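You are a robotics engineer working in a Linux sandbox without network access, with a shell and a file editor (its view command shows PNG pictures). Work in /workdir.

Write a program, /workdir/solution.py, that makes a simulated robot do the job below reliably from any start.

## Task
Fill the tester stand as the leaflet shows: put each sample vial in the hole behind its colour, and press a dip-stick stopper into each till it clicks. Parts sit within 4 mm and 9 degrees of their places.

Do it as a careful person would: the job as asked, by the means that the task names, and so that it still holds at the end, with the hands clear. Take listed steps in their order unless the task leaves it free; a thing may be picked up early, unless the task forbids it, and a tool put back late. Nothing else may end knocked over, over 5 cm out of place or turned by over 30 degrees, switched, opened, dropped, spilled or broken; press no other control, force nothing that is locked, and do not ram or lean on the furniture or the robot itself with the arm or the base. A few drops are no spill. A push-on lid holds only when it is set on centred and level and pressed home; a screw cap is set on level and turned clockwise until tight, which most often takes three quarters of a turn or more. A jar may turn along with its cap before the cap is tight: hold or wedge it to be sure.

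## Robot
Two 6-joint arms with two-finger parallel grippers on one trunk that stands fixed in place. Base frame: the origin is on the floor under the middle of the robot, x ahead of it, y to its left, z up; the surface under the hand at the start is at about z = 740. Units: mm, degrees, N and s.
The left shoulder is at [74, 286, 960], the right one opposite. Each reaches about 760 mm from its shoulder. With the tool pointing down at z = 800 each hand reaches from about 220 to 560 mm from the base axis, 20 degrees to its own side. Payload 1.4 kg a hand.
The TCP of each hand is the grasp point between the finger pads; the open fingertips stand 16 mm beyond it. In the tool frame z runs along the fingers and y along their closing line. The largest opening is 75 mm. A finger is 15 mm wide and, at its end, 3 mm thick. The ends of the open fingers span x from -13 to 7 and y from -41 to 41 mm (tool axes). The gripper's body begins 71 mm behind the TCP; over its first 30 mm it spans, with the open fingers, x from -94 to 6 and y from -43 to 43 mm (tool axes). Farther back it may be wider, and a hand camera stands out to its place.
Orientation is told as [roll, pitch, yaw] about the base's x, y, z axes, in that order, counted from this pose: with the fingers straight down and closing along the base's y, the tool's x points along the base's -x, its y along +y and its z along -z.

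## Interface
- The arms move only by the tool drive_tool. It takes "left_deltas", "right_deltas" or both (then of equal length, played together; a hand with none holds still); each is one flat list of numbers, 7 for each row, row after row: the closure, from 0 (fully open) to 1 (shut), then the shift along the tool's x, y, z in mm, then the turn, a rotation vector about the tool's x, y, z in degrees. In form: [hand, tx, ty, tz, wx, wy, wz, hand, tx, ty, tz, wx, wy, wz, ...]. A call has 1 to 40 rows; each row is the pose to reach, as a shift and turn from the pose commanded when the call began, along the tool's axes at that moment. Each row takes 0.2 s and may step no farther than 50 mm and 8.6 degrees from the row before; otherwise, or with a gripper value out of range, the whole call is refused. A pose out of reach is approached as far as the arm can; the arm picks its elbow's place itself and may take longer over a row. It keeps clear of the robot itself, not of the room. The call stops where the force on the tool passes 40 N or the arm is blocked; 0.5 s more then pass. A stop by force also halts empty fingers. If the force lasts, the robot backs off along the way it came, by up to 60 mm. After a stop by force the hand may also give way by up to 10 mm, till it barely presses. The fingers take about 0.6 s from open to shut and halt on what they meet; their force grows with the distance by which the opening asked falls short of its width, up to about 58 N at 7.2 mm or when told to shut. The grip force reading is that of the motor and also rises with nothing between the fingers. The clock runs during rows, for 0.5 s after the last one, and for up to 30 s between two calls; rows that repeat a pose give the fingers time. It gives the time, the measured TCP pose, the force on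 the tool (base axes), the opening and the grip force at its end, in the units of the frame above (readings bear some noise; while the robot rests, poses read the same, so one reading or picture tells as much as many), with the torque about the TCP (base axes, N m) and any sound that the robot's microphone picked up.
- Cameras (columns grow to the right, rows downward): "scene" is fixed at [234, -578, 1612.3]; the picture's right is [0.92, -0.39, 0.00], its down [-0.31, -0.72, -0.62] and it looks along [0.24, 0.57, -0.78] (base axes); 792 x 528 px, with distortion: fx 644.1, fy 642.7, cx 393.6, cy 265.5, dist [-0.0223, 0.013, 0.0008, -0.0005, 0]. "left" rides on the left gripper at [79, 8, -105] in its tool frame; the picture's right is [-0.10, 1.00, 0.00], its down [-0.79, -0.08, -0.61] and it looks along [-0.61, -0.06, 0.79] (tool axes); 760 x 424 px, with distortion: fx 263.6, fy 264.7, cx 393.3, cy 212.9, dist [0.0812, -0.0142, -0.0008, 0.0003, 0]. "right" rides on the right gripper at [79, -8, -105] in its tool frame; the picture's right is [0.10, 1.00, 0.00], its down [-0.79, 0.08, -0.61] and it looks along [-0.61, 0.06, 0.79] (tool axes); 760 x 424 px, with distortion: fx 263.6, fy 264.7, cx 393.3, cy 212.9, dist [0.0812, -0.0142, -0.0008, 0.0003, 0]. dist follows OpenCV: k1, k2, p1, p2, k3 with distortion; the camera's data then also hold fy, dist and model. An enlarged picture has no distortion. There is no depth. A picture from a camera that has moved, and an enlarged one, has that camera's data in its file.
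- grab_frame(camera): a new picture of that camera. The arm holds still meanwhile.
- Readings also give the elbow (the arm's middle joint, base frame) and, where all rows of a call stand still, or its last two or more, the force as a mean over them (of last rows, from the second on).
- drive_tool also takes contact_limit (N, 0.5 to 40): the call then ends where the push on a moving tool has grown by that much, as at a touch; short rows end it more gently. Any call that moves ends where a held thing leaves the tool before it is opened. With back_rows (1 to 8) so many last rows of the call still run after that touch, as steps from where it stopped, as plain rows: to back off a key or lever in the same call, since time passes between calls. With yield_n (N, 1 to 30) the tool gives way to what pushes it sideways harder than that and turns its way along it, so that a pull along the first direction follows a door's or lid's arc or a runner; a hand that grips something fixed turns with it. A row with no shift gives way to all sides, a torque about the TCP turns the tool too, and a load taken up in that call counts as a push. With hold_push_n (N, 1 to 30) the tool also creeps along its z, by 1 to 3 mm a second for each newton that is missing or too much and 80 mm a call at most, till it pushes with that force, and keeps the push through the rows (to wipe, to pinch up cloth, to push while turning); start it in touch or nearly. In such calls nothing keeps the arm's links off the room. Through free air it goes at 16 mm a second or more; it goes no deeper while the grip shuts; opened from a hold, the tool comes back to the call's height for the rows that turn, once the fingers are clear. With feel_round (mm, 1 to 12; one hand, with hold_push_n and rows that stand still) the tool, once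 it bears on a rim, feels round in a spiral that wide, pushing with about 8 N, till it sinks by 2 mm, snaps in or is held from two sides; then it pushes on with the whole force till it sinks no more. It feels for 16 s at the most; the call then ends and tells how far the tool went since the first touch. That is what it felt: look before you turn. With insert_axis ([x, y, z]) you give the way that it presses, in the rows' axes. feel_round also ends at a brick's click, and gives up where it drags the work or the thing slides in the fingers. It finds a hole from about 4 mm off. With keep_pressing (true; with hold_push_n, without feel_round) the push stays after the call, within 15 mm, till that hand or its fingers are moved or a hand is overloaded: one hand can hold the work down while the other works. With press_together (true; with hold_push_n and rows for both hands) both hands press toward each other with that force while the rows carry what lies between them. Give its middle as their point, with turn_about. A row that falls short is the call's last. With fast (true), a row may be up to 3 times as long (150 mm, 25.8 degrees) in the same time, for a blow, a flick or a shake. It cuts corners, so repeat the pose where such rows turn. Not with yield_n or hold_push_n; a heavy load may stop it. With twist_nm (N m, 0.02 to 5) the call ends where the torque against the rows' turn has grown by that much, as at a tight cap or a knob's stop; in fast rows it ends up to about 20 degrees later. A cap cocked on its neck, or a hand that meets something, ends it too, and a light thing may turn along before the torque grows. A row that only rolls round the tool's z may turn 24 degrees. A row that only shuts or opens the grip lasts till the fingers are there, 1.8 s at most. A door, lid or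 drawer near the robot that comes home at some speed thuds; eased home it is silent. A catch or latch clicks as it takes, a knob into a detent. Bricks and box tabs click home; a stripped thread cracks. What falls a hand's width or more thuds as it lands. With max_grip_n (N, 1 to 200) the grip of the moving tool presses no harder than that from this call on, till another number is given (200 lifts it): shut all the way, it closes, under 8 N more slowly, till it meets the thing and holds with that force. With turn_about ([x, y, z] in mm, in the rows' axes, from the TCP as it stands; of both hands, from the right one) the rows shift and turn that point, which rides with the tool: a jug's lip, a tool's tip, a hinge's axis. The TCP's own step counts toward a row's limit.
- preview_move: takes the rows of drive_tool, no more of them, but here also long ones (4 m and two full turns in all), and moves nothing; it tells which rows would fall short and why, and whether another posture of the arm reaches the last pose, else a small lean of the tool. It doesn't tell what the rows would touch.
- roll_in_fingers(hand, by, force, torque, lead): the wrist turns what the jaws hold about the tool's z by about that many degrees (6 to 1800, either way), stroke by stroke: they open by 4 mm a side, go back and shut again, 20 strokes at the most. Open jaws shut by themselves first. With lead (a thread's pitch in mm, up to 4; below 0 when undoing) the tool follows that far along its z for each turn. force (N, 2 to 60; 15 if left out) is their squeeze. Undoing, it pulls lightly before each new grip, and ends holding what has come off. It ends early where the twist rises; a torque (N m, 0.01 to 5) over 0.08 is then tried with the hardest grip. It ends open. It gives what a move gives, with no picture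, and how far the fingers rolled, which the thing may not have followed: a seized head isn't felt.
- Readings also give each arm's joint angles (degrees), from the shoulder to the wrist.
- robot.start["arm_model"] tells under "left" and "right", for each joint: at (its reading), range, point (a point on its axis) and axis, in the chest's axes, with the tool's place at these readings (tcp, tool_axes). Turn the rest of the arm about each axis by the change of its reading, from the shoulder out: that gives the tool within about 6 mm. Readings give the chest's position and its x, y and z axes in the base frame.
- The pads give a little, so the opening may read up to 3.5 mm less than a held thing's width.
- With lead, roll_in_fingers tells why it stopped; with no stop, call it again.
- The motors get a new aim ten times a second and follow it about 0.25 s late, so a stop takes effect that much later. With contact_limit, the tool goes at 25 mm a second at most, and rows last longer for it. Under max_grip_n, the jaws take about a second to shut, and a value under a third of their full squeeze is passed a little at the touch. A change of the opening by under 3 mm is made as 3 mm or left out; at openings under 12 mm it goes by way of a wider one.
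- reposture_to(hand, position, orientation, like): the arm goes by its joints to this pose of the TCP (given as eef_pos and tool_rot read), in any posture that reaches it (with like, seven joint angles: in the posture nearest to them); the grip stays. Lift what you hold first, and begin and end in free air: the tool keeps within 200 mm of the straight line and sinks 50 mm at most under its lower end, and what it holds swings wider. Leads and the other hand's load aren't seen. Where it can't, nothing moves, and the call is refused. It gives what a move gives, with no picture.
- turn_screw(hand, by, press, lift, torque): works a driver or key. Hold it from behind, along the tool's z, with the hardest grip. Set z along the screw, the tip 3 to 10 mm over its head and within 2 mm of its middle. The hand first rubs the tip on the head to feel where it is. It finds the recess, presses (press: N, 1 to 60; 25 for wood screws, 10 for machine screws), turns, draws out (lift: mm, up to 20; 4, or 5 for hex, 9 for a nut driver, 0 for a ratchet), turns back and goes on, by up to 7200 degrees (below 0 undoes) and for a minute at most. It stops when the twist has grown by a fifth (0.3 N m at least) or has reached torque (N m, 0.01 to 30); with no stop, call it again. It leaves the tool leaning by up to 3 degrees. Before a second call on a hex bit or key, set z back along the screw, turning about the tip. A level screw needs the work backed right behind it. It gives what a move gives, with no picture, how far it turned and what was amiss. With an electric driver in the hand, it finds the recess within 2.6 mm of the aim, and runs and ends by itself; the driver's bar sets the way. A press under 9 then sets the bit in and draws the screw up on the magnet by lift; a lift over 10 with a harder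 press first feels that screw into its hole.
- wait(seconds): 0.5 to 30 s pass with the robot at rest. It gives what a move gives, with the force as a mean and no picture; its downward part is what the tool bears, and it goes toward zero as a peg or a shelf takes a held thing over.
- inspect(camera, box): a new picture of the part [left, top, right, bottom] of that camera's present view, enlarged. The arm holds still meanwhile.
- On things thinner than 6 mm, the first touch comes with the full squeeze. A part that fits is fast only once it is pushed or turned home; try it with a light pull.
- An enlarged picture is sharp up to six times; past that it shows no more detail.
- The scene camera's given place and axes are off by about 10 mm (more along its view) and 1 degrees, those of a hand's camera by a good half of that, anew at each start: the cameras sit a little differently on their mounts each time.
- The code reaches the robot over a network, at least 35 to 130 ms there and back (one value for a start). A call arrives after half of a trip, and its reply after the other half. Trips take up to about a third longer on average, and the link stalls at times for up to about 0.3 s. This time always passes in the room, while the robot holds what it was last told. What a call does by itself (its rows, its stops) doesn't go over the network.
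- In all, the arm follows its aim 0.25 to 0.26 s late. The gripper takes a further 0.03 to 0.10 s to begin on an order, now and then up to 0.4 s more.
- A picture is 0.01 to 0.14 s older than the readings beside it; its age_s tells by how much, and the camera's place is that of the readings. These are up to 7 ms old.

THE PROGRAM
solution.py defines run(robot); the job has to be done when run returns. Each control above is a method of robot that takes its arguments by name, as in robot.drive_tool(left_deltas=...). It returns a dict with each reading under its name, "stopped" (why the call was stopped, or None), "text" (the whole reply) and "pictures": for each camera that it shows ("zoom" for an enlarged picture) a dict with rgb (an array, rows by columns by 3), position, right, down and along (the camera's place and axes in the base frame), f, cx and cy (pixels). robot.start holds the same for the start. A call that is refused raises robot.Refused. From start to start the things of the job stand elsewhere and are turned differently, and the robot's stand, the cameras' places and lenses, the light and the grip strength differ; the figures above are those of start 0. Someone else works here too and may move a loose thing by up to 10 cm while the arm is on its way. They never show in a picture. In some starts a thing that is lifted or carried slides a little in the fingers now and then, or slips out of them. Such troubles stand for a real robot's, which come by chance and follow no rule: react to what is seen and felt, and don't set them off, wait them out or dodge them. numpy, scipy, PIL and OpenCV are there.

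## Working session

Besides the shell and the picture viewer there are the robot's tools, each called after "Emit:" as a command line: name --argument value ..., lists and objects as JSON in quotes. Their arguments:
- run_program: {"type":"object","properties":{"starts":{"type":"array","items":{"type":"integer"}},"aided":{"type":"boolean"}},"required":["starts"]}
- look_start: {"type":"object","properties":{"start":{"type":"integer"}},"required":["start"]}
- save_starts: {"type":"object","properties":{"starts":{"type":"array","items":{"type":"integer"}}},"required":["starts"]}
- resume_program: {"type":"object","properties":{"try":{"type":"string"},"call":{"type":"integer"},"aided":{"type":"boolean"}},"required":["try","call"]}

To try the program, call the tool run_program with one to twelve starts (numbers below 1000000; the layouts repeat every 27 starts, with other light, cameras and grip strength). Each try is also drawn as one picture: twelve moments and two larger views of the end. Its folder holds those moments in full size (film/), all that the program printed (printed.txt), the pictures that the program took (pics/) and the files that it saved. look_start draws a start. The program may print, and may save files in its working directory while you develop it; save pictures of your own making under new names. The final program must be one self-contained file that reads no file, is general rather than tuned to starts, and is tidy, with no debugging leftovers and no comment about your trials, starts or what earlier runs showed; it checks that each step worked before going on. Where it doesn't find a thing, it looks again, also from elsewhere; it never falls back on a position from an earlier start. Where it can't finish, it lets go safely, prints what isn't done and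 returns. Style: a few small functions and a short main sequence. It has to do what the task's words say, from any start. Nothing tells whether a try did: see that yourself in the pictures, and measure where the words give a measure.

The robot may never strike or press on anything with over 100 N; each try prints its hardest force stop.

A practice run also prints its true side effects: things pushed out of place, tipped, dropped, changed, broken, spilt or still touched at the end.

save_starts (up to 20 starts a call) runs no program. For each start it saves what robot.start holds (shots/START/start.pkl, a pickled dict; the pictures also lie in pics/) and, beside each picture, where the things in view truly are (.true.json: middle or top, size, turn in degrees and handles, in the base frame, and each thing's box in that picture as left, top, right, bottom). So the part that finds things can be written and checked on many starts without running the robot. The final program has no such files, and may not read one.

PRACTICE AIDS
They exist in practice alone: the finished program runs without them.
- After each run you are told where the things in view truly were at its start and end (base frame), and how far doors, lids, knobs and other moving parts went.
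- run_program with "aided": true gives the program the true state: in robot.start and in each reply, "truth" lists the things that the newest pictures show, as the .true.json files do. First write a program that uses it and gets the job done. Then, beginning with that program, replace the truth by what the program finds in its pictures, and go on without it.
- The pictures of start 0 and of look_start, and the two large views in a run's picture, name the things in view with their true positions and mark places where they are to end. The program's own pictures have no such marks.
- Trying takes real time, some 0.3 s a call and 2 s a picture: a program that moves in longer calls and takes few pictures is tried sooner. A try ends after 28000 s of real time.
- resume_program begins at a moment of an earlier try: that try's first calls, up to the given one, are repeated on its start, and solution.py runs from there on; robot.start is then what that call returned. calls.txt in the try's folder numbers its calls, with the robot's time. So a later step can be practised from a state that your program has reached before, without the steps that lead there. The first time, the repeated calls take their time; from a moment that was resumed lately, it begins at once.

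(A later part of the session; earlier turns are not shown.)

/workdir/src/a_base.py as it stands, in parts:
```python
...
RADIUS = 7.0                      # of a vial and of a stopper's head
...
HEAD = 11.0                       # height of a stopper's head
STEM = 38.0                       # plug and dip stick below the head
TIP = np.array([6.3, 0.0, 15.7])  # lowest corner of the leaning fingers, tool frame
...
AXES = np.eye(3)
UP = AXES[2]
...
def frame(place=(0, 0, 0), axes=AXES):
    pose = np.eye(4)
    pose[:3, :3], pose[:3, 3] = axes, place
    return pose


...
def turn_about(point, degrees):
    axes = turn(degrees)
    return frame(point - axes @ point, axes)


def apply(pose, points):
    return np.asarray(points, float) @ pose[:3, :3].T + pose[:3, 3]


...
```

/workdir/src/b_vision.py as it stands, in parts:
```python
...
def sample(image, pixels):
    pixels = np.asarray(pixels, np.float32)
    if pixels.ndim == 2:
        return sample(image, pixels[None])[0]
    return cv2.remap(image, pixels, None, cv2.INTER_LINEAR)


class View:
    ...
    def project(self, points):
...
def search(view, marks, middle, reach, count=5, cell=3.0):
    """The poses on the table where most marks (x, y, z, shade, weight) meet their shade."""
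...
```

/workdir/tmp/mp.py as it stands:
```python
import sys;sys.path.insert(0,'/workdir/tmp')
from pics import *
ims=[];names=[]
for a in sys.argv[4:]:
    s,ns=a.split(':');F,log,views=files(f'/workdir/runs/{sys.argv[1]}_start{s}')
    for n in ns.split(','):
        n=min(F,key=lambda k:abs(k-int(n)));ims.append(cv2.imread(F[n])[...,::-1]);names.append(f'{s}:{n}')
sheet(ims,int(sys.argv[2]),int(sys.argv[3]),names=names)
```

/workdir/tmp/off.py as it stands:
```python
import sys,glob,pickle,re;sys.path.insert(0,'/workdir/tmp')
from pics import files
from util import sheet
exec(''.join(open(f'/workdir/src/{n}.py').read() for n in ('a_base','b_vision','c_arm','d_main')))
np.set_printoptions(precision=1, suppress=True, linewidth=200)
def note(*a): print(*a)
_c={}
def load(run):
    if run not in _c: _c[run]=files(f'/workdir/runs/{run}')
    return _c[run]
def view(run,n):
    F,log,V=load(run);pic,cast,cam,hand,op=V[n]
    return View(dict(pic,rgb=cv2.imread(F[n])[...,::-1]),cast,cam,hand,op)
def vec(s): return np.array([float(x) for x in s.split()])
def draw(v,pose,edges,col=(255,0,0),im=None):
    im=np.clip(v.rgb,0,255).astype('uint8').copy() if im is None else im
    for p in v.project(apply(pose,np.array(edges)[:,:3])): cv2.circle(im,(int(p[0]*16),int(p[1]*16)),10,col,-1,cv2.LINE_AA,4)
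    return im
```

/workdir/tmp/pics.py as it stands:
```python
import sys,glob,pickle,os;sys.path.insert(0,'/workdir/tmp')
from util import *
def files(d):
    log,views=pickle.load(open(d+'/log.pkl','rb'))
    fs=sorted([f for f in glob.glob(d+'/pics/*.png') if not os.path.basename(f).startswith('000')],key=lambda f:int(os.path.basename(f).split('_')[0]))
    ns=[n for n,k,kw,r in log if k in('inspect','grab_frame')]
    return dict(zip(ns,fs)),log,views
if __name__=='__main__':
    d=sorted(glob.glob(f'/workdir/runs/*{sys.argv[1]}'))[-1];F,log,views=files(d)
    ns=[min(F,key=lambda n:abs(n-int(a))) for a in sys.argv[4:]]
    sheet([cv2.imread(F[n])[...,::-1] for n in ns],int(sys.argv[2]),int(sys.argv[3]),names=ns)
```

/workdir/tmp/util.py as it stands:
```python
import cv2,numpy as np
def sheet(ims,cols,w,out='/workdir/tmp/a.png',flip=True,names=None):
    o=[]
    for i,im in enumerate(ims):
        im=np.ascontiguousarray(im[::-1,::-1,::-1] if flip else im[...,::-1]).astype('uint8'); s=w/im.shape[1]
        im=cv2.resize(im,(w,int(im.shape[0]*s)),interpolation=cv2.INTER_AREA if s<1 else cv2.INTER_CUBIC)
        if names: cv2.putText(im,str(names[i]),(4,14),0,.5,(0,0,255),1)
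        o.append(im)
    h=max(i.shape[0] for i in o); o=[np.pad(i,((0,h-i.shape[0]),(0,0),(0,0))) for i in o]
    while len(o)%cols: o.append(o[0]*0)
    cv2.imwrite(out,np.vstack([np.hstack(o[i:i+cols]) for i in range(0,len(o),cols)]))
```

```bash
cd /workdir && grep -B2 "not where" runs/016_start37/log.txt | grep " fit " | cut -c1-160; for a in "29 405 425" "41 404 426" "1000 230 247" "1000 424 440"; do set -- $a; echo == $a; awk -F'[][]' -v a=$2 -v b=$3 '$2>=a && $2<=b' runs/016_start$1/log.txt | sed -E 's/moved.*tilt \[[^]]*\]//; s/right tester stand//' | cut -c1-150; done
```

```text
[279]   fit right tester stand 0.69 [548.7  28.9 747.5] [-1.4  6.9 -1.1] [-0.   0.8  0. ] -24.5 tip [630.   -5.1 865.4]
[288]   fit right tester stand 0.11 [560.   22.7 748.3] [7.8 3.7 0.1] [ 0. -0.  0.] -23.8 tip [631.3  -7.2 863. ]
== 29 405 425
[407]   held 1.02 [ 5.   0.1 18. ]  [554.8 -66.3 856.7] [([553.0, -75.0, 849.0], 1)] 12.7
[409]   held 1.0 [ 4.   0.2 20.1]  [399.   76.7 856.1] [([401.0, 61.0, 849.0], 1)] 12.7
[410]   fit  0.92 [515.5  73.9 750.6] [ 2.5 -5.3  0.4] [ 0.9  0.4 -0. ] -29.1 tip [396.3  73.8 872.6]
[411]     miss 59 [-0.2 -1.8  0.8] [ 0.   0.5 -2.7]
[412]   held 1.02 [ 4.3  0.2 19.4]  [447.4 127.1 849.5] [([451.0, 110.0, 840.0], 2)] 12.7
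[413]   fit  0.85 [511.9  78.1 750.4] [-2.6  2.1  0.6] [ 0.2 -0.3  0. ] -29.0 tip [444.8 124.2 865.5]
[414]     miss 46 [-0.7 -1.1 -0.3] [-0.1  0.8 -2.3]
[415]   held 0.86 [ 4.9  0.  19.4]  [443.4 128.5 836.4] [([448.0, 112.0, 827.0], 1)] 12.7
[416]   fit  0.88 [512.5  79.1 750.8] [-0.1  0.5  0.2] [-0.2  0.   0. ] -28.9 tip [442.  127.1 852.4]
[417]     miss 16 [-0.7 -0.6 -0.1] [-0.1  1.  -2.1]
[418]   held 0.5 [ 5.   0.1 18.1]  [443.8 128.8 807.2] [([448.0, 112.0, 798.0], 1)] 12.7
[419]   fit  0.91 [512.5  78.5 750. ] [ 0.1 -0.2 -0.9] [-0.   0.1  0. ] -28.9 tip [442.1 127.  822.2]
[420]     in [-0.4  0.1  0.9] [-0.7 -1.   0.9]
[422]     press 22 [ 1.8 -1.2  5. ] [-3.4 -4.9 -1.7]
[423] EVENT press 25 [ 0.9 -0.9 -0.1] [ 8.1  8.4 -0.9]
[424]    !! {'heard': 'snap'}
[424] EVENT press 28 [-3.1 -0.9 -4.6] [-5.9 -7.  -1.1]
[425]   held 0.25 [10.3  2.7 13.4]  [436.4 124.1 794.1] [([447.0, 111.0, 782.0], 1)] 12.5
== 41 404 426
[404]   held 0.93 [ 4.5 -0.  19.1]  [ 557.8 -127.8  853.6] [([555.0, -132.0, 850.0], 1)] 12.6
[406]   held 0.98 [ 3.8  0.1 20.5]  [373.2 -54.3 857.2] [([372.0, -64.0, 854.0], 1)] 12.6
[407]   fit  0.9 [492.   46.5 745.1] [-2.8  4.6 -0.7] [-0.   0.2  0. ] -147.3 tip [370.1 -56.8 874. ]
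[408]     miss 59 [-2.7 -0.1 -1.2] [ 0.4 -0.6 -2.3]
[409]   held 1.0 [ 3.8  0.1 20.5]  [424.3  -8.  840.9] [([423.0, -18.0, 838.0], 0)] 12.6
[410]   fit  0.89 [493.   44.1 745.5] [ 1.6 -2.3  0.9] [ 0.3  0.1 -0. ] -147.4 tip [421.  -10.7 857.7]
[411]     miss 46 [ 0.8 -0.3  2.7] [ 0.2 -0.6 -2.9]
[412]   held 1.0 [ 3.5  0.1 21.1]  [428.4  -6.5 832.3] [([426.0, -16.0, 830.0], 1)] 12.6
[413]   fit  0.93 [493.2  44.2 745.4] [ 0.5 -0.5 -0.1] [-0.1 -0.1  0. ] -147.4 tip [424.4  -9.2 849.6]
[414]     miss 16 [1.  1.3 1.2] [ 0.1 -1.1 -3. ]
[415]   held 0.42 [ 4.4  0.  19.7]  [427.5  -7.5 801.8] [([426.0, -16.0, 798.0], 1)] 12.6
[416]   fit  0.92 [493.9  43.4 745.6] [ 0.5 -0.7  0.2] [-0.1 -0.1  0. ] -147.5 tip [425.   -9.5 818.1]
[417]     in [2.8 2.2 6.2] [-0.6 -0.1  4.1]
[419] EVENT sway [3.4 2.2 6.3] [-2.2 -0.7  5.5]
[421] EVENT sway [3.7 1.7 5.8] [-5.7 -3.7  3.9]
[423]     press 22 [-0.4  0.6  0.9] [-2.1 -1.7  0.6]
[424] EVENT press 25 [-0.3  0.   0.1] [0.1 0.  0.1]
[425]    !! {'heard': 'snap'}
[425] EVENT press 28 [-2.3 -2.5 -6.3] [-2.3 -2.2 -1.1]
[426]   held 0.29 [ 6.7  2.7 16.1]  [424.4  -6.4 788. ] [([427.0, -18.0, 781.0], 1)] 12.4
== 1000 230 247
[230]   held 0.79 [ 5.4 -0.6 20.8]  [ 474.  -208.6  856.1] [([470.0, -211.0, 852.0], 1)] 12.8
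[232]   held 0.93 [ 5.7  0.2 20.3]  [494.8  68.  863.2] [([494.0, 55.0, 853.0], 1)] 12.8
[233]   fit  0.77 [555.1  46.5 751.2] [ 2.2 19.8  7.6] [-0.5 -0.3  0. ] -73.5 tip [492.3  65.8 880. ]
[234]     miss 59 [-0.6 -3.7  1.5] [-1.3  1.1 -2.2]
[235]   held 0.9 [ 5.1  0.2 21.6]  [545.5 129.9 851.6] [([545.0, 115.0, 840.0], 3)] 12.8
[236]   fit  0.92 [556.   45.3 753.6] [0.3 0.1 1.9] [-0.   1.6  0. ] -73.8 tip [541.6 126.2 868.7]
[237]     miss 46 [0.6 0.6 3.1] [-1.2  0.7 -2.9]
[238]   held 0.93 [ 4.6  0.3 22.5]  [540.5 133.8 841.1] [([540.0, 119.0, 830.0], 1)] 12.8
[239]   fit  0.86 [553.2  45.3 753. ] [ 0.7  0.1 -0.2] [ 0. -0.  0.] -74.0 tip [536.7 129.9 858.8]
[240]     miss 16 [0.2 2.  2.9] [-0.8  0.1 -3.5]
[241]   held 0.32 [ 5.7  1.7 20.4]  [537.9 134.6 811.6] [([539.0, 119.0, 799.0], 1)] 12.8
[242]   fit  0.74 [554.1  45.6 752.4] [ 1.   0.3 -0.5] [-0.4 -0.6  0. ] -74.2 tip [536.1 131.2 828.4]
[243]     in [2.9 0.9 7. ] [-7.7 -7.7  2.4]
[245] EVENT sway [3.1 0.5 7.5] [-3.4 -2.8  1.3]
[247] EVENT sway [3.1 0.9 7.2] [-2.5 -2.6  1.9]
[247] TROUBLE the stopper did not go in
== 1000 424 440
[425]   held 0.95 [ 5.4  0.2 19.8]  [529.  -67.5 862. ] [([525.0, -75.0, 857.0], 0)] 12.8
[426]   fit  0.88 [553.7  40.9 746.5] [-1.9 -0.7 -1.9] [-0.  -0.2  0. ] -73.1 tip [526.2 -68.  878.6]
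[427]     miss 59 [1.3 0.7 2.2] [-1.6 -0.1 -3.4]
[428]   held 0.86 [ 5.6  0.2 19.5]  [590.  -35.1 847.3] [([587.0, -45.0, 841.0], 0)] 12.8
[429]   fit  0.89 [554.9  39.9 748. ] [ 0.6 -1.   1.4] [ 0.1 -0.2  0. ] -73.2 tip [587.7 -36.4 863.8]
[430]     miss 46 [-0.1  1.5 -0.1] [-1.2 -0.5 -3. ]
[431]   held 0.95 [ 5.7  0.1 19.3]  [588.8 -36.  833.5] [([585.0, -46.0, 827.0], 1)] 12.8
[432]   fit  0.92 [555.6  39.9 747.9] [ 0.2 -0.2 -0.2] [ 0.1 -0.   0. ] -73.2 tip [586.9 -37.1 849.8]
[433]     miss 16 [0.  0.3 2.3] [-1.1 -0.6 -3.4]
[434]   held 0.64 [ 6.2  0.1 19.1]  [588.6 -37.7 805.7] [([585.0, -45.0, 799.0], 1)] 12.8
[435]   fit  0.92 [556.4  38.9 747.7] [ 0.7 -1.2 -0.2] [ 0. -0.  0.] -73.5 tip [587.9 -38.2 822. ]
[436]     in [4.2 2.4 6.2] [-6.9 -2.5  3.4]
[438] EVENT sway [1.3 0.2 0.7] [-5.4 -3.  -0.5]
[440]    !! {'heard': 'snap'}
[440]     press 22 [ 1.4 -0.1  2.6] [-11.6  -5.3  -0.2]
```

```bash
cd /workdir && cat > tmp/ins.py <<'E'
import sys,glob,re,numpy as np
np.set_printoptions(precision=1, suppress=True, linewidth=200)
R={'v':[],'s':[]}
for d in sorted(sum((glob.glob(f'/workdir/runs/{r}_*') for r in sys.argv[1:]),[])):
    for l in open(d+'/log.txt'):
        if 'TAKE' in l: k='s' if 'white' in l else 'v'; lean=int(l.split()[6])
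        m=re.search(r'\]     in \[([^]]*)\]',l)
        if m: R[k].append([float(x) for x in m[1].split()]+[lean])
for k,r in R.items():
    r=np.array(r);print(k,len(r),'mean',r.mean(0),'sd',r.std(0));print(np.sort(r[:,2]))
    print(r[r[:,2]>4])
E
python3 tmp/ins.py 015 016; grep -h " fit .*tester" runs/016_*/log.txt | awk '{z=$NF; gsub(/\]/,"",z); if (z=="") z=$(NF-1); print $6}' | sort -n | uniq -c | awk '{printf "%s:%s ",$2,$1}'; python3 tmp/mp.py 016 2 750 37:236,279,288 1000:242
```

```text
v 63 mean [ 0.1 -0.1  0.3 28.4] sd [0.5 0.7 0.8 5.6]
[-1.1 -1.  -0.9 -0.7 -0.7 -0.7 -0.7 -0.6 -0.5 -0.5 -0.5 -0.5 -0.5 -0.4 -0.4 -0.4 -0.4 -0.3 -0.2 -0.2 -0.2 -0.1 -0.1 -0.1 -0.  -0.  -0.   0.1  0.1  0.1  0.2  0.2  0.3  0.3  0.3  0.3  0.4  0.4  0.4
  0.5  0.5  0.7  0.7  0.7  0.8  0.9  0.9  0.9  0.9  0.9  1.   1.   1.1  1.1  1.1  1.2  1.3  1.3  1.5  1.7  1.8  2.4  2.5]
[]
s 59 mean [ 1.4  0.4  2.6 31.6] sd [2.5 1.  4.7 5.7]
[-0.1 -0.1 -0.   0.1  0.2  0.4  0.5  0.5  0.6  0.6  0.7  0.8  0.8  0.8  0.9  0.9  0.9  1.   1.   1.   1.   1.1  1.1  1.1  1.1  1.1  1.2  1.2  1.3  1.3  1.4  1.4  1.4  1.4  1.5  1.5  1.6  1.6  1.7
  1.7  1.7  1.7  1.7  1.8  1.8  2.   2.   2.1  2.1  6.2  6.2  6.7  6.7  7.   7.   7.1  7.3  7.3 34.9]
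[[ 2.9  0.9  7.  39. ]
 [ 4.2  2.4  6.2 30. ]
 [ 5.  -0.3  6.7 33. ]
 [18.4  5.1 34.9 30. ]
 [-0.   1.1  7.3 30. ]
 [ 0.2 -0.4  6.7 30. ]
 [ 0.1  1.2  7.1 30. ]
 [ 0.2 -0.1  7.  30. ]
 [ 0.2  0.6  7.3 30. ]
 [ 2.8  2.2  6.2 25. ]]
0.11:1 0.64:1 0.69:1 0.7:1 0.73:1 0.74:1 0.75:4 0.76:3 0.77:5 0.78:4 0.79:4 0.8:13 0.81:10 0.82:10 0.83:10 0.84:14 0.85:19 0.86:19 0.87:17 0.88:21 0.89:17 0.9:22 0.91:18 0.92:26 0.93:10 0.94:15 0.95:12 0.96:7 0.97:6 0.98:12 0.99:6 1.0:8 
```

View /workdir/tmp/a.png

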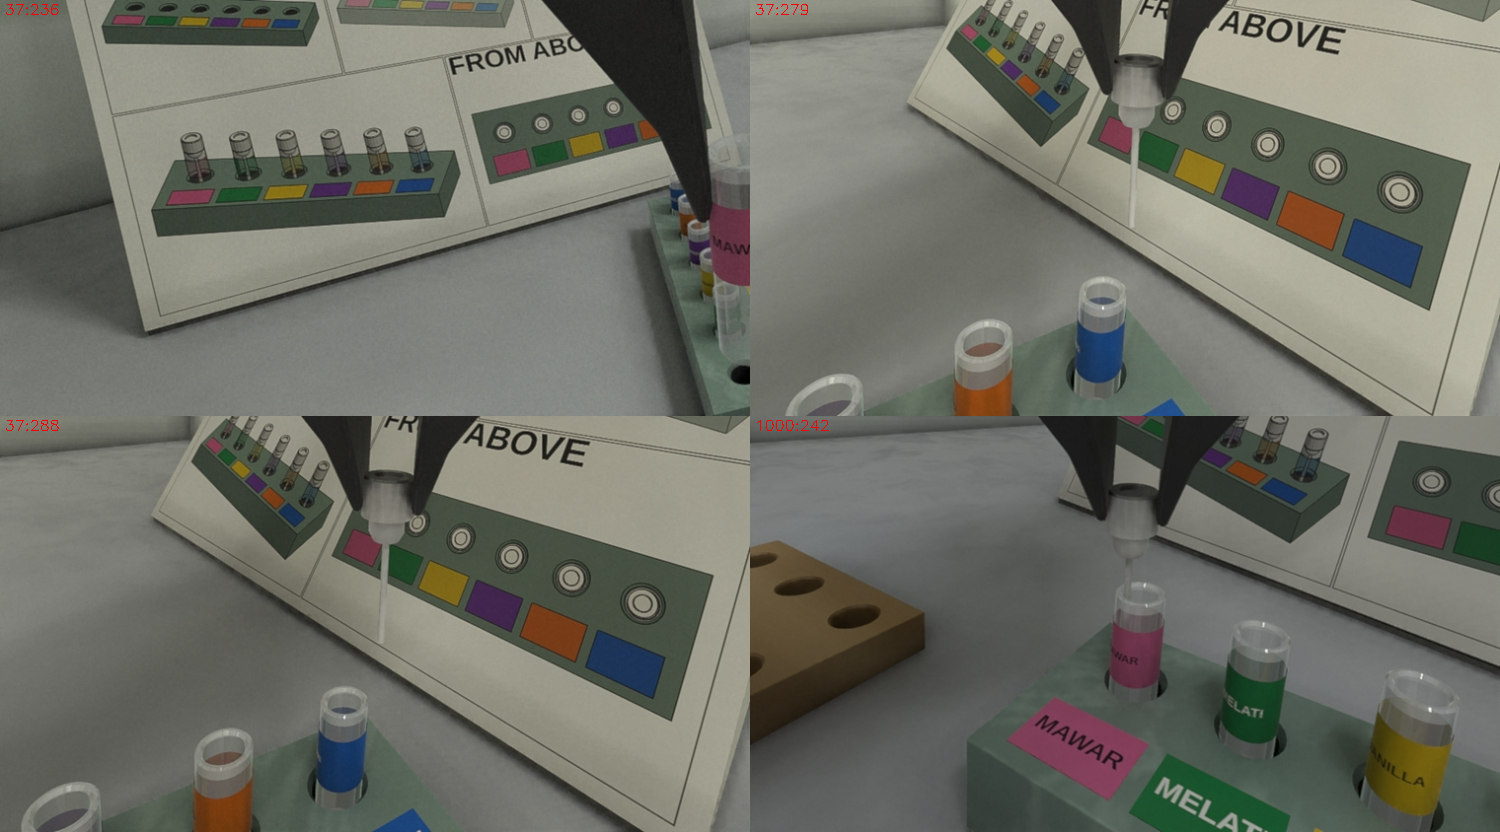

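```bash
cd /workdir && cat > tmp/t21.py <<'E'
exec(open('/workdir/tmp/off.py').read())
import random
random.seed(1)
ims=[];names=[]
for run in ('016_start29','016_start37','016_start41','016_start1000','016_start20001','016_start300002','015_start6','015_start11','015_start13'):
    H=[h for h in pickle.load(open(f'runs/{run}/held.pkl','rb')) if h[1]=='stopper']
    F,log,V=load(run)
    H=[h for h in H if apply(V[h[0]][3],TIP)[2]>835]
    for h in random.sample(H,4):
        v=view(run,h[0]);lens=inv(v.hand)@v.camera
        o=h[3][:3,3];sight=o-lens[:3,3];onward=np.cross(AXES[1],sight)/norm(sight[::2])
        ys,st=np.arange(-11,11,0.16),np.arange(-16,38,0.16)
        im=sample(v.rgb,v.project(apply(v.hand,o+ys[None,:,None]*AXES[1]+st[:,None,None]*onward)))
        ims.append(np.clip(im*200/np.percentile(im,95),0,255).astype('uint8'));names.append(f'{run[9:]}:{h[0]}')
sheet(ims,12,137,names=names)
E
python3 tmp/t21.py
```

```text
(no output)
```

View /workdir/tmp/a.png

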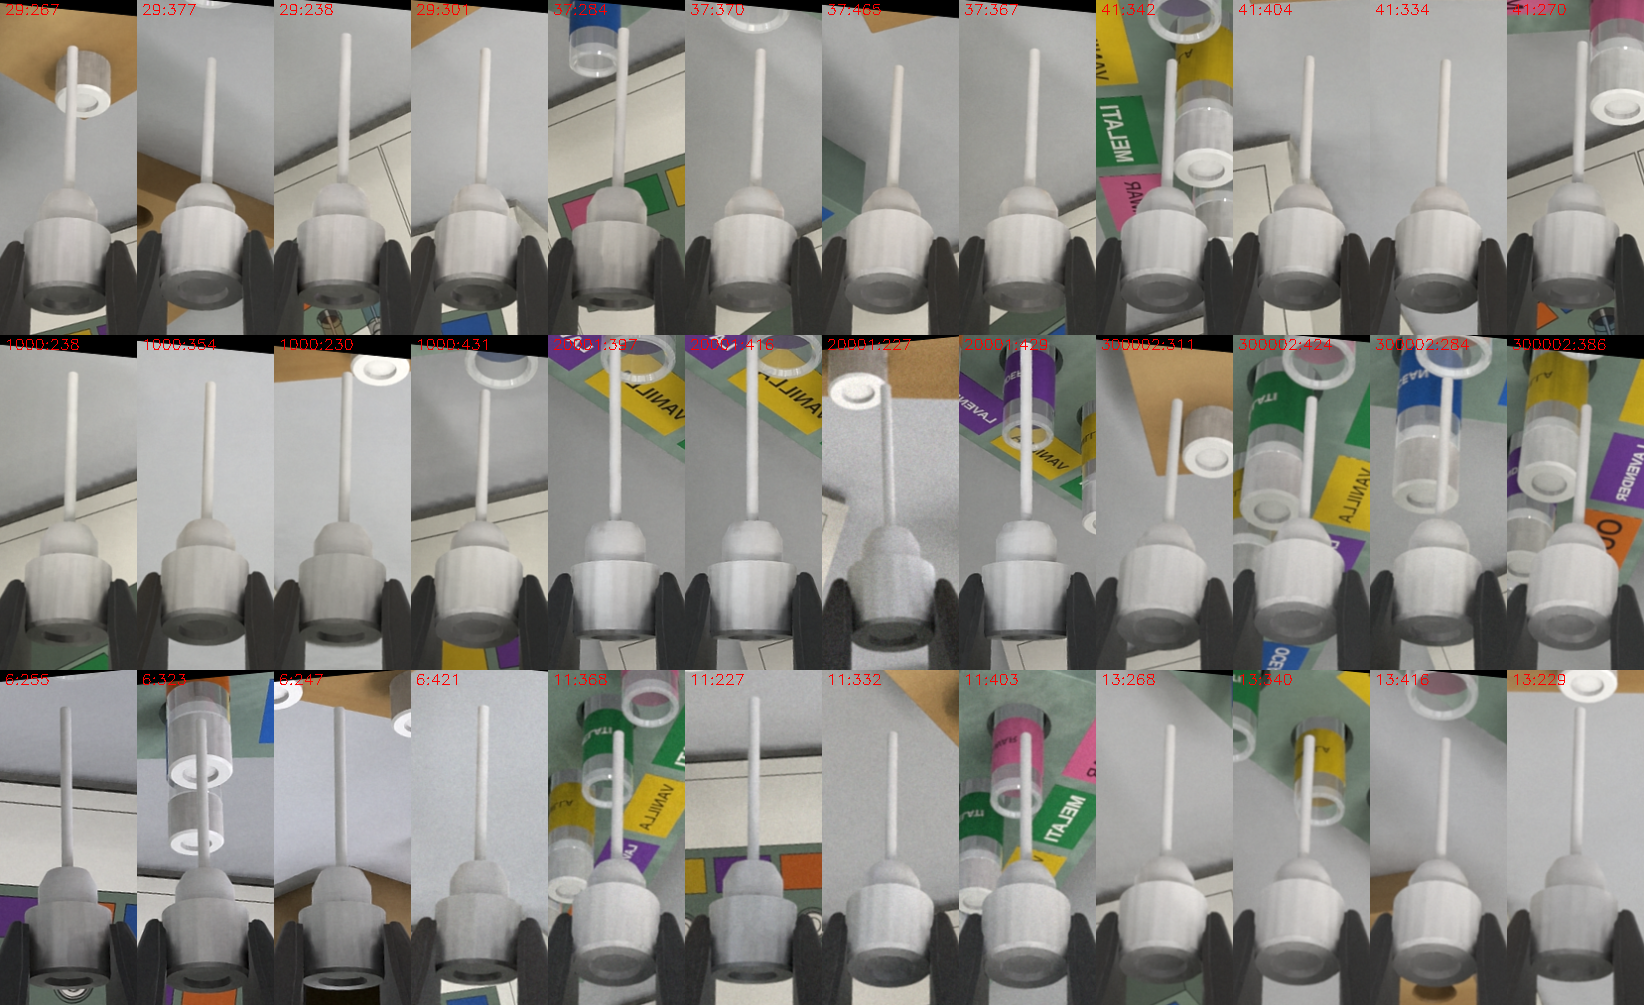

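```bash
cd /workdir && cat > tmp/t22.py <<'E'
exec(open('/workdir/tmp/off.py').read())
from scipy.optimize import least_squares
def slipped(grasp, slip):
    return grasp @ turn_about(UP * 5, [*slip[:2], 0]) @ frame([0, *slip[2:]])
def measure(view, pose):
    def colours(x, y, z):
        points = np.stack(np.broadcast_arrays(x, y, z), -1)
        return sample(smooth, view.project(apply(pose, points)))
    smooth = cv2.GaussianBlur(view.rgb, (0, 0), 1.2)
    ys, zs = np.arange(-3, 3.1, 0.5), np.arange(HEAD - 8, HEAD + 5, 0.1)[:, None]
    xs = -np.sqrt(RADIUS ** 2 - ys ** 2)
    rim = zs[(colours(xs, ys, zs - 0.7) - colours(xs, ys, zs + 0.7)).sum((1, 2)).argmax(), 0]
    zs = -np.arange(12, 62, 0.25)
    ys = np.array([y + slope * zs for y in np.arange(-1, 1.1, 0.2) for slope in np.arange(-0.08, 0.08, 0.005)])
    flanks = [norm(gaussian_filter1d(colours(0, ys + 1.35 * side, zs) - colours(0, ys + 0.6 * side, zs), 2, axis=1), axis=2) for side in (-1, 1)]
    proof = np.cumsum(np.minimum(np.sqrt(flanks[0]*flanks[1]) / np.median(colours(0, ys[0]*0, zs[None])[0,:60]) / 0.09, 2) - 1, 1)
    line, end = np.unravel_index(proof.argmax(), proof.shape)
    seen = view.project(apply(pose, [[-RADIUS, 0, rim], [0, ys[line, end], zs[end]]]))
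    marks = [[-RADIUS, 0, HEAD-0.3], [-1, 0, -STEM]]
    slip = least_squares(lambda s: (view.project(apply(slipped(pose, [s[0],s[1],0,s[2]]), marks)) - seen).ravel(), np.zeros(3)).x
    return slip, proof.max() / (end + 1), zs[end], ys[line,0]
if __name__=='__main__':
  for run in ('016_start29','016_start37','016_start1000','016_start20001','015_start6','015_start11'):
    H=[h for h in pickle.load(open(f'runs/{run}/held.pkl','rb')) if h[1]=='stopper']
    F,log,V=load(run)
    H=[h for h in H if apply(V[h[0]][3],TIP)[2]>835]
    G={}
    for h in H:
        v=view(run,h[0]);G.setdefault(h[3].tobytes(),[]).append((h[0],*measure(v,v.hand@h[3])))
    print(run)
    for g in G.values():
        g=g[:8];print('  ',g[0][0],'tilt',np.array([x[1][1] for x in g]),'roll',np.array([x[1][0] for x in g]),'slide',np.array([x[1][2] for x in g]),'q',np.array([x[2] for x in g]))
E
python3 tmp/t22.py
```

```text
016_start29
   233 tilt [0.6 1.1 0.3 0.3] roll [ 0.4 -0.1  0.1  0.1] slide [-0.5 -0.5 -0.4 -0.4] q [0.7 1.  1.  1. ]
   267 tilt [-0.4 11.2 -0.4 -0.7] roll [ 0.4 -0.5 -0.1  0.2] slide [ 0.6 -1.2  0.6  0.6] q [0.8 0.9 1.  1. ]
   301 tilt [-0.8  5.8 -0.7 -0.8] roll [-0.5 -1.3 -0.3 -0.3] slide [-0.2 -1.2 -0.1 -0.2] q [0.8 1.  1.  1. ]
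   337 tilt [ 1.   3.9 -0.2 -0.8] roll [-0.1 -0.7 -0.1 -0.2] slide [ 0.  -0.9 -0.3 -0.2] q [1.  1.  1.  0.9]
   372 tilt [0.2 1.5 0.5 0.9] roll [-0.4  0.1 -0.1 -0.1] slide [0.2 0.  0.1 0.1] q [1.  1.  1.  0.9]
   407 tilt [-1.  -0.8 -1.3 -1.6] roll [-1.2 -1.  -1.  -1.1] slide [1.5 1.4 1.6 1.6] q [1.  1.  0.9 0.9]
016_start37
   273 tilt [-0.4 -0.2 -0.6  2.3 -0.6  7.9 -0.2  1. ] roll [-1.6 -1.6 -1.1 -1.5 -1.1 -0.2 -0.3 -0.9] slide [-0.1  0.   0.1 -0.3  0.1 -1.1  0.  -0.2] q [0.6 0.4 0.4 0.5 0.4 0.4 0.4 0.5]
   328 tilt [ 0.3  0.   0.  -0.7] roll [-0.6 -0.3 -0.1  0.2] slide [-0.1 -0.  -0.   0.1] q [0.8 1.  1.  0.9]
   362 tilt [ 0.  11.8 -0.6 -0.6] roll [-0.8 -1.6 -0.1 -0.1] slide [ 0.1 -1.7  0.2  0.2] q [1.  0.8 1.  1. ]
   396 tilt [-1.3  3.3 -0.2 -0.2] roll [-0.3 -1.4 -0.3 -0.3] slide [1.5 1.4 2.  2. ] q [0.8 1.  1.  1. ]
   431 tilt [ 0.3  1.1  0.6 -0.2] roll [-0.6 -0.5 -0.4 -0.6] slide [1.2 1.1 1.2 1.3] q [1. 1. 1. 1.]
   465 tilt [0.1 1.1 0.1 1.1] roll [-0.6 -0.4 -0.2 -0.2] slide [0.9 0.8 0.9 0.8] q [1. 1. 1. 1.]
016_start1000
   230 tilt [ 5.3 -0.2 -0.5 -0.5  4.3 -0.2 -0.5] roll [-0.5  0.2 -0.  -0.  -0.1  0.2  0.4] slide [-0.8  0.1  0.2  0.2 -0.5  0.1  0.2] q [0.8 1.  0.8 1.  1.  0.8 1. ]
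   284 tilt [-0.6  3.7 -0.6 -0.9] roll [ 0.2 -0.1 -0.1 -0. ] slide [ 0.2 -0.5  0.2  0.2] q [0.8 0.9 0.9 1. ]
   319 tilt [-0.4  3.5 -0.9 -1.6] roll [-0.3 -0.1 -0.   0.2] slide [0.6 0.  0.8 0.9] q [1.  0.9 1.  0.9]
   354 tilt [-0.6  1.4  0.3 -0.2] roll [ 0.5  0.6 -0.1 -0.1] slide [-0.3 -0.5  0.3  0.2] q [0.8 0.9 1.  1. ]
   388 tilt [-0.4  0.5 -0.5 -0.5] roll [ 0.7 -0.1  0.2 -0. ] slide [0.4 0.4 0.6 0.6] q [0.9 0.9 0.9 1. ]
   423 tilt [0.9 7.  0.4 0.4] roll [-0.4 -0.6 -0.4 -0.4] slide [ 0.7 -0.4  0.7  0.7] q [1.  0.9 0.8 1. ]
016_start20001
   227 tilt [11.   4.1  0.4  0.1 13.6 -0.5 -0.5] roll [ 1.   0.3  0.1  0.1 -0.   0.8 -0.6] slide [-0.8  0.2  0.8  0.9 -1.1  1.   1. ] q [0.8 0.9 1.  1.  0.9 0.9 0.8]
   282 tilt [-0.2 12.3 -0.6 -0.6] roll [-0.6 -1.6 -0.5 -0.3] slide [-0.5 -2.1 -0.4 -0.4] q [0.7 0.5 0.4 0.5]
   316 tilt [-1.3  7.4 -0.5 16.4] roll [ 0.   0.5  0.4 -1.6] slide [ 0.  -1.2 -0.  -2.4] q [0.8 0.9 1.  0.8]
   351 tilt [ 0.   1.2 -0.5 18.1 18.1 18.9 23.9 19.1] roll [ 1.4  1.1  1.4 -0.8  0.8  1.   0.2  0.5] slide [ 0.1  0.6  0.3 -1.9  0.2  0.1 -0.5  0.2] q [1.  1.  1.  0.8 1.  1.  1.  1. ]
015_start6
   247 tilt [ 6.1 -2.1 -2.5 -2.5] roll [ 0.2 -0.3 -0.3 -0.3] slide [4.2 1.2 1.3 1.3] q [1.  0.9 1.  1. ]
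   284 tilt [-2.1 13.6  0.8 14.7] roll [ 0.2  4.4 -0.3 -2.4] slide [ 1.7 -0.3  1.7 -0.4] q [1.  0.8 0.8 0.6]
   318 tilt [-1.9 12.8 -0.2 -1. ] roll [ 0.2  1.5 -1.5  0. ] slide [ 1.5 -0.2  1.8  2. ] q [1.  0.8 0.8 0.8]
   352 tilt [-2.2 12.3 -0.6 -2.1] roll [-0.5  2.3 -2.2  0.6] slide [ 1.1 -0.8  1.1  1.1] q [1.  0.9 0.8 0.8]
   386 tilt [-1.4 11.9  1.8 -0.9] roll [ 0.2  1.1 -0.1 -3.2] slide [ 1.2 -0.7  0.7  1.1] q [1.  0.9 0.7 0.7]
   421 tilt [-1.4  0.1 12.3  1.3] roll [ 0.3  0.4 -0.2 -0.9] slide [ 0.7  0.7 -1.   0.5] q [0.9 0.9 0.8 1. ]
015_start11
   227 tilt [-1.  -0.4 -0.4 -0.4] roll [-0.2  0.2  0.2  0.2] slide [0.7 0.7 0.7 0.7] q [0.7 0.9 1.  1. ]
   261 tilt [-0.6 20.7 -0.1  0.7] roll [-0.5  0.1 -0.1  0.2] slide [ 0.9 -2.   0.9  0.8] q [1.  0.8 1.  1. ]
   296 tilt [-0.1 21.6 24.6 18.8] roll [-0.3 -0.6  0.7 -1.1] slide [ 1.  -2.3 -2.6 -1.9] q [0.9 0.7 0.8 0.7]
   332 tilt [-0.3 24.3  1.  14.8] roll [-0.3 -2.  -0.   1.2] slide [ 1.5 -2.3  1.3 -1. ] q [1.  0.7 1.  0.8]
   366 tilt [ 0.1 15.4 20.1 12.9] roll [-0.1 -1.8  0.5  0.8] slide [ 1.3 -1.3 -2.  -1. ] q [0.9 0.8 0.7 0.8]
   401 tilt [-0.6  0.8 25.4 11.3] roll [0.7 0.7 1.8 1.3] slide [ 1.5  1.2 -2.6 -0.6] q [0.8 1.  0.6 0.8]
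```

```bash
cd /workdir && python3 - <<'E'
s=open('tmp/t22.py').read()
i=s.index("    flanks = [");j=s.index("    seen = ")
s=s[:i]+'''    def step(a, b):
        return norm(gaussian_filter1d(a - b, 1.5, axis=1), axis=2) / np.median(a[:, :50])
    sides = np.sqrt(np.prod([step(colours(0, ys + 0.6 * k, zs), colours(0, ys + 1.35 * k, zs)) for k in (-1, 1)], 0))
    line = np.minimum(sides[:, :80], 0.3).sum(1).argmax()
    middle = np.mean([colours(0, ys + k, zs) for k in (-0.3, 0, 0.3)], 0)
    across = step(middle[:, :-4], middle[:, 4:])[line]
    proof = np.cumsum(np.minimum(sides[line, 2:-2] / 0.09, 2) - 1 - 200 * np.maximum(across - 0.1, 0))
    end = proof.argmax() + 2
    end = end - 2 + across[end-2:end + 6].argmax() + 2
'''+s[j:]
s=s.replace("print('  ',g[0][0],'tilt',np.array([x[1][1] for x in g]),'roll',np.array([x[1][0] for x in g]),'slide',np.array([x[1][2] for x in g]),'q',np.array([x[2] for x in g]))","print('  ',g[0][0],np.array([x[1][1] for x in g]),round(np.ptp([x[1][0] for x in g]),1),round(min([x[2] for x in g]),1),end='')").replace("print(run)","print('\\n'+run)")
s=s.replace("'015_start11'):","'015_start11','015_start13','016_start41','016_start300002'):")
open('tmp/t22.py','w').write(s)
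E
python3 tmp/t22.py
```

```text
016_start29
   233 [0.2 0.3 0.3 0.3] 1.0 0.7   267 [-0.7 -0.4 -0.7 -0.7] 0.3 0.7   301 [-0.5 -0.2 -0.4 -0.5] 0.3 0.9   337 [-2.3  0.1  0.1  1.2] 1.1 0.9   372 [0.8 0.9 0.8 3.1] 0.5 0.9   407 [-1. -1. -1. -1.] 0.9 0.9
016_start37
   273 [ -0.8  -0.2   0.2  -0.2 -27.6  -0.2  -0.2   4. ] 3.0 0.3   328 [-0.5 -0.3 -0.3 -0.3] 1.2 0.9   362 [-0.9 -0.6 -0.6 -0.6] 0.5 0.9   396 [-1.   0.1  0.1  0.1] 0.9 0.8   431 [ 0.6 -0.2  0.9  1.7] 1.2 0.9   465 [0.4 0.5 0.4 1.9] 0.9 0.9
016_start1000
   230 [-0.7 -0.5 -0.9 -0.5 -0.5 -0.5 -0.5] 0.5 0.8   284 [-0.9 -0.9 -0.9 -0.9] 0.7 0.8   319 [-1.1 -0.9 -0.9 -0.9] 0.5 0.9   354 [-0.3 -0.2  0.6  0.4] 0.7 0.9   388 [-0.1 -0.2 -0.1 -0.2] 0.7 0.8   423 [0.9 1.  0.7 0.4] 0.2 0.8
016_start20001
   227 [  1.1   0.1   0.1   0.1   0.3  -3.2 -18.6] 2.4 0.7   282 [-0.6 -0.6 -1.  -0.6] 0.5 0.4   316 [-1.  -0.4 -0.5 -0.5] 1.4 0.8   351 [-0.6  0.3 -0.5  0.6 17.3  8.6  9.6 17.9] 1.0 0.9
015_start6
   247 [ 5.6 -2.5 -2.9 -2.5] 1.2 0.9   284 [ -2.1  -1.4  -1.7 -33.6] 4.4 -43.0   318 [ -2.2  -1.5 -32.5 -31.8] 3.7 0.1   352 [ -2.2  -1.4 -33.2  -7.6] 4.3 -1.4   386 [ -1.8  -1.8  -1.8 -30.5] 4.4 0.6   421 [-1.  -0.7 -0.7 -0.7] 0.7 0.9
015_start11
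   227 [-0.6 -0.4 -0.4 -0.4] 0.9 0.7   261 [-0.2 -0.1 -0.1  0.3] 0.9 0.9   296 [0.5 0.7 0.5 0.5] 0.7 0.9   332 [0.3 0.4 0.4 0.4] 0.9 0.9   366 [0.4 0.3 0.3 0.3] 1.4 0.9   401 [-0.  -0.   0.1 -0.1] 1.6 0.9
015_start13
   229 [1.7 0.4 0.  0. ] 0.9 0.8   263 [1.5 1.  1.  1. ] 0.2 0.8   302 [0.8 1.  0.7 0.4] 0.3 0.9   338 [0.4 0.4 0.4 0.3] 0.3 0.9   373 [0.7 0.8 0.8 0.8] 0.3 0.8   408 [0.3 0.3 0.2 0.2] 0.0 0.7
016_start41
   231 [-1.3 -1.1 -1.5 -1.5] 0.3 0.6   265 [-11.   -0.4  -0.4  -0.2] 0.7 0.9   299 [ 0.5  0.5  0.1 -0.5] 0.8 0.9   334 [0.  0.  0.4 0. ] 1.5 0.9   369 [-0.6 -1.  -0.4 -0.4] 1.4 0.9   404 [ 0.3  0.3 -1.7 -4. ] 1.4 0.9
016_start300002
   241 [-0.1 -0.1 -0.1 -0.1] 1.0 0.8   276 [0.7 0.1 0.1 2.1] 1.7 0.6   311 [1.  0.9 3.3 0.9] 1.0 0.9   346 [  0.8   0.2 -26.4   0.5] 1.2 -0.0   381 [-0.1 -0.2  0.1  0.1] 1.5 0.9   416 [ 0.8 -0.   0.7  1. ] 1.3 0.7
```

```bash
cd /workdir && ls -d runs/*start20; python3 - <<'E'
import sys;sys.path.insert(0,'tmp')
from pics import *
import glob
d=sorted(glob.glob('runs/*_start20'))[-1]
import subprocess
print(d);print(subprocess.run(f"grep -E 'stopper block' {d}/log.txt | cut -c1-130| head -14",shell=True,capture_output=True,text=True).stdout)
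E
```

```text
runs/014_start20
runs/014_start20
```

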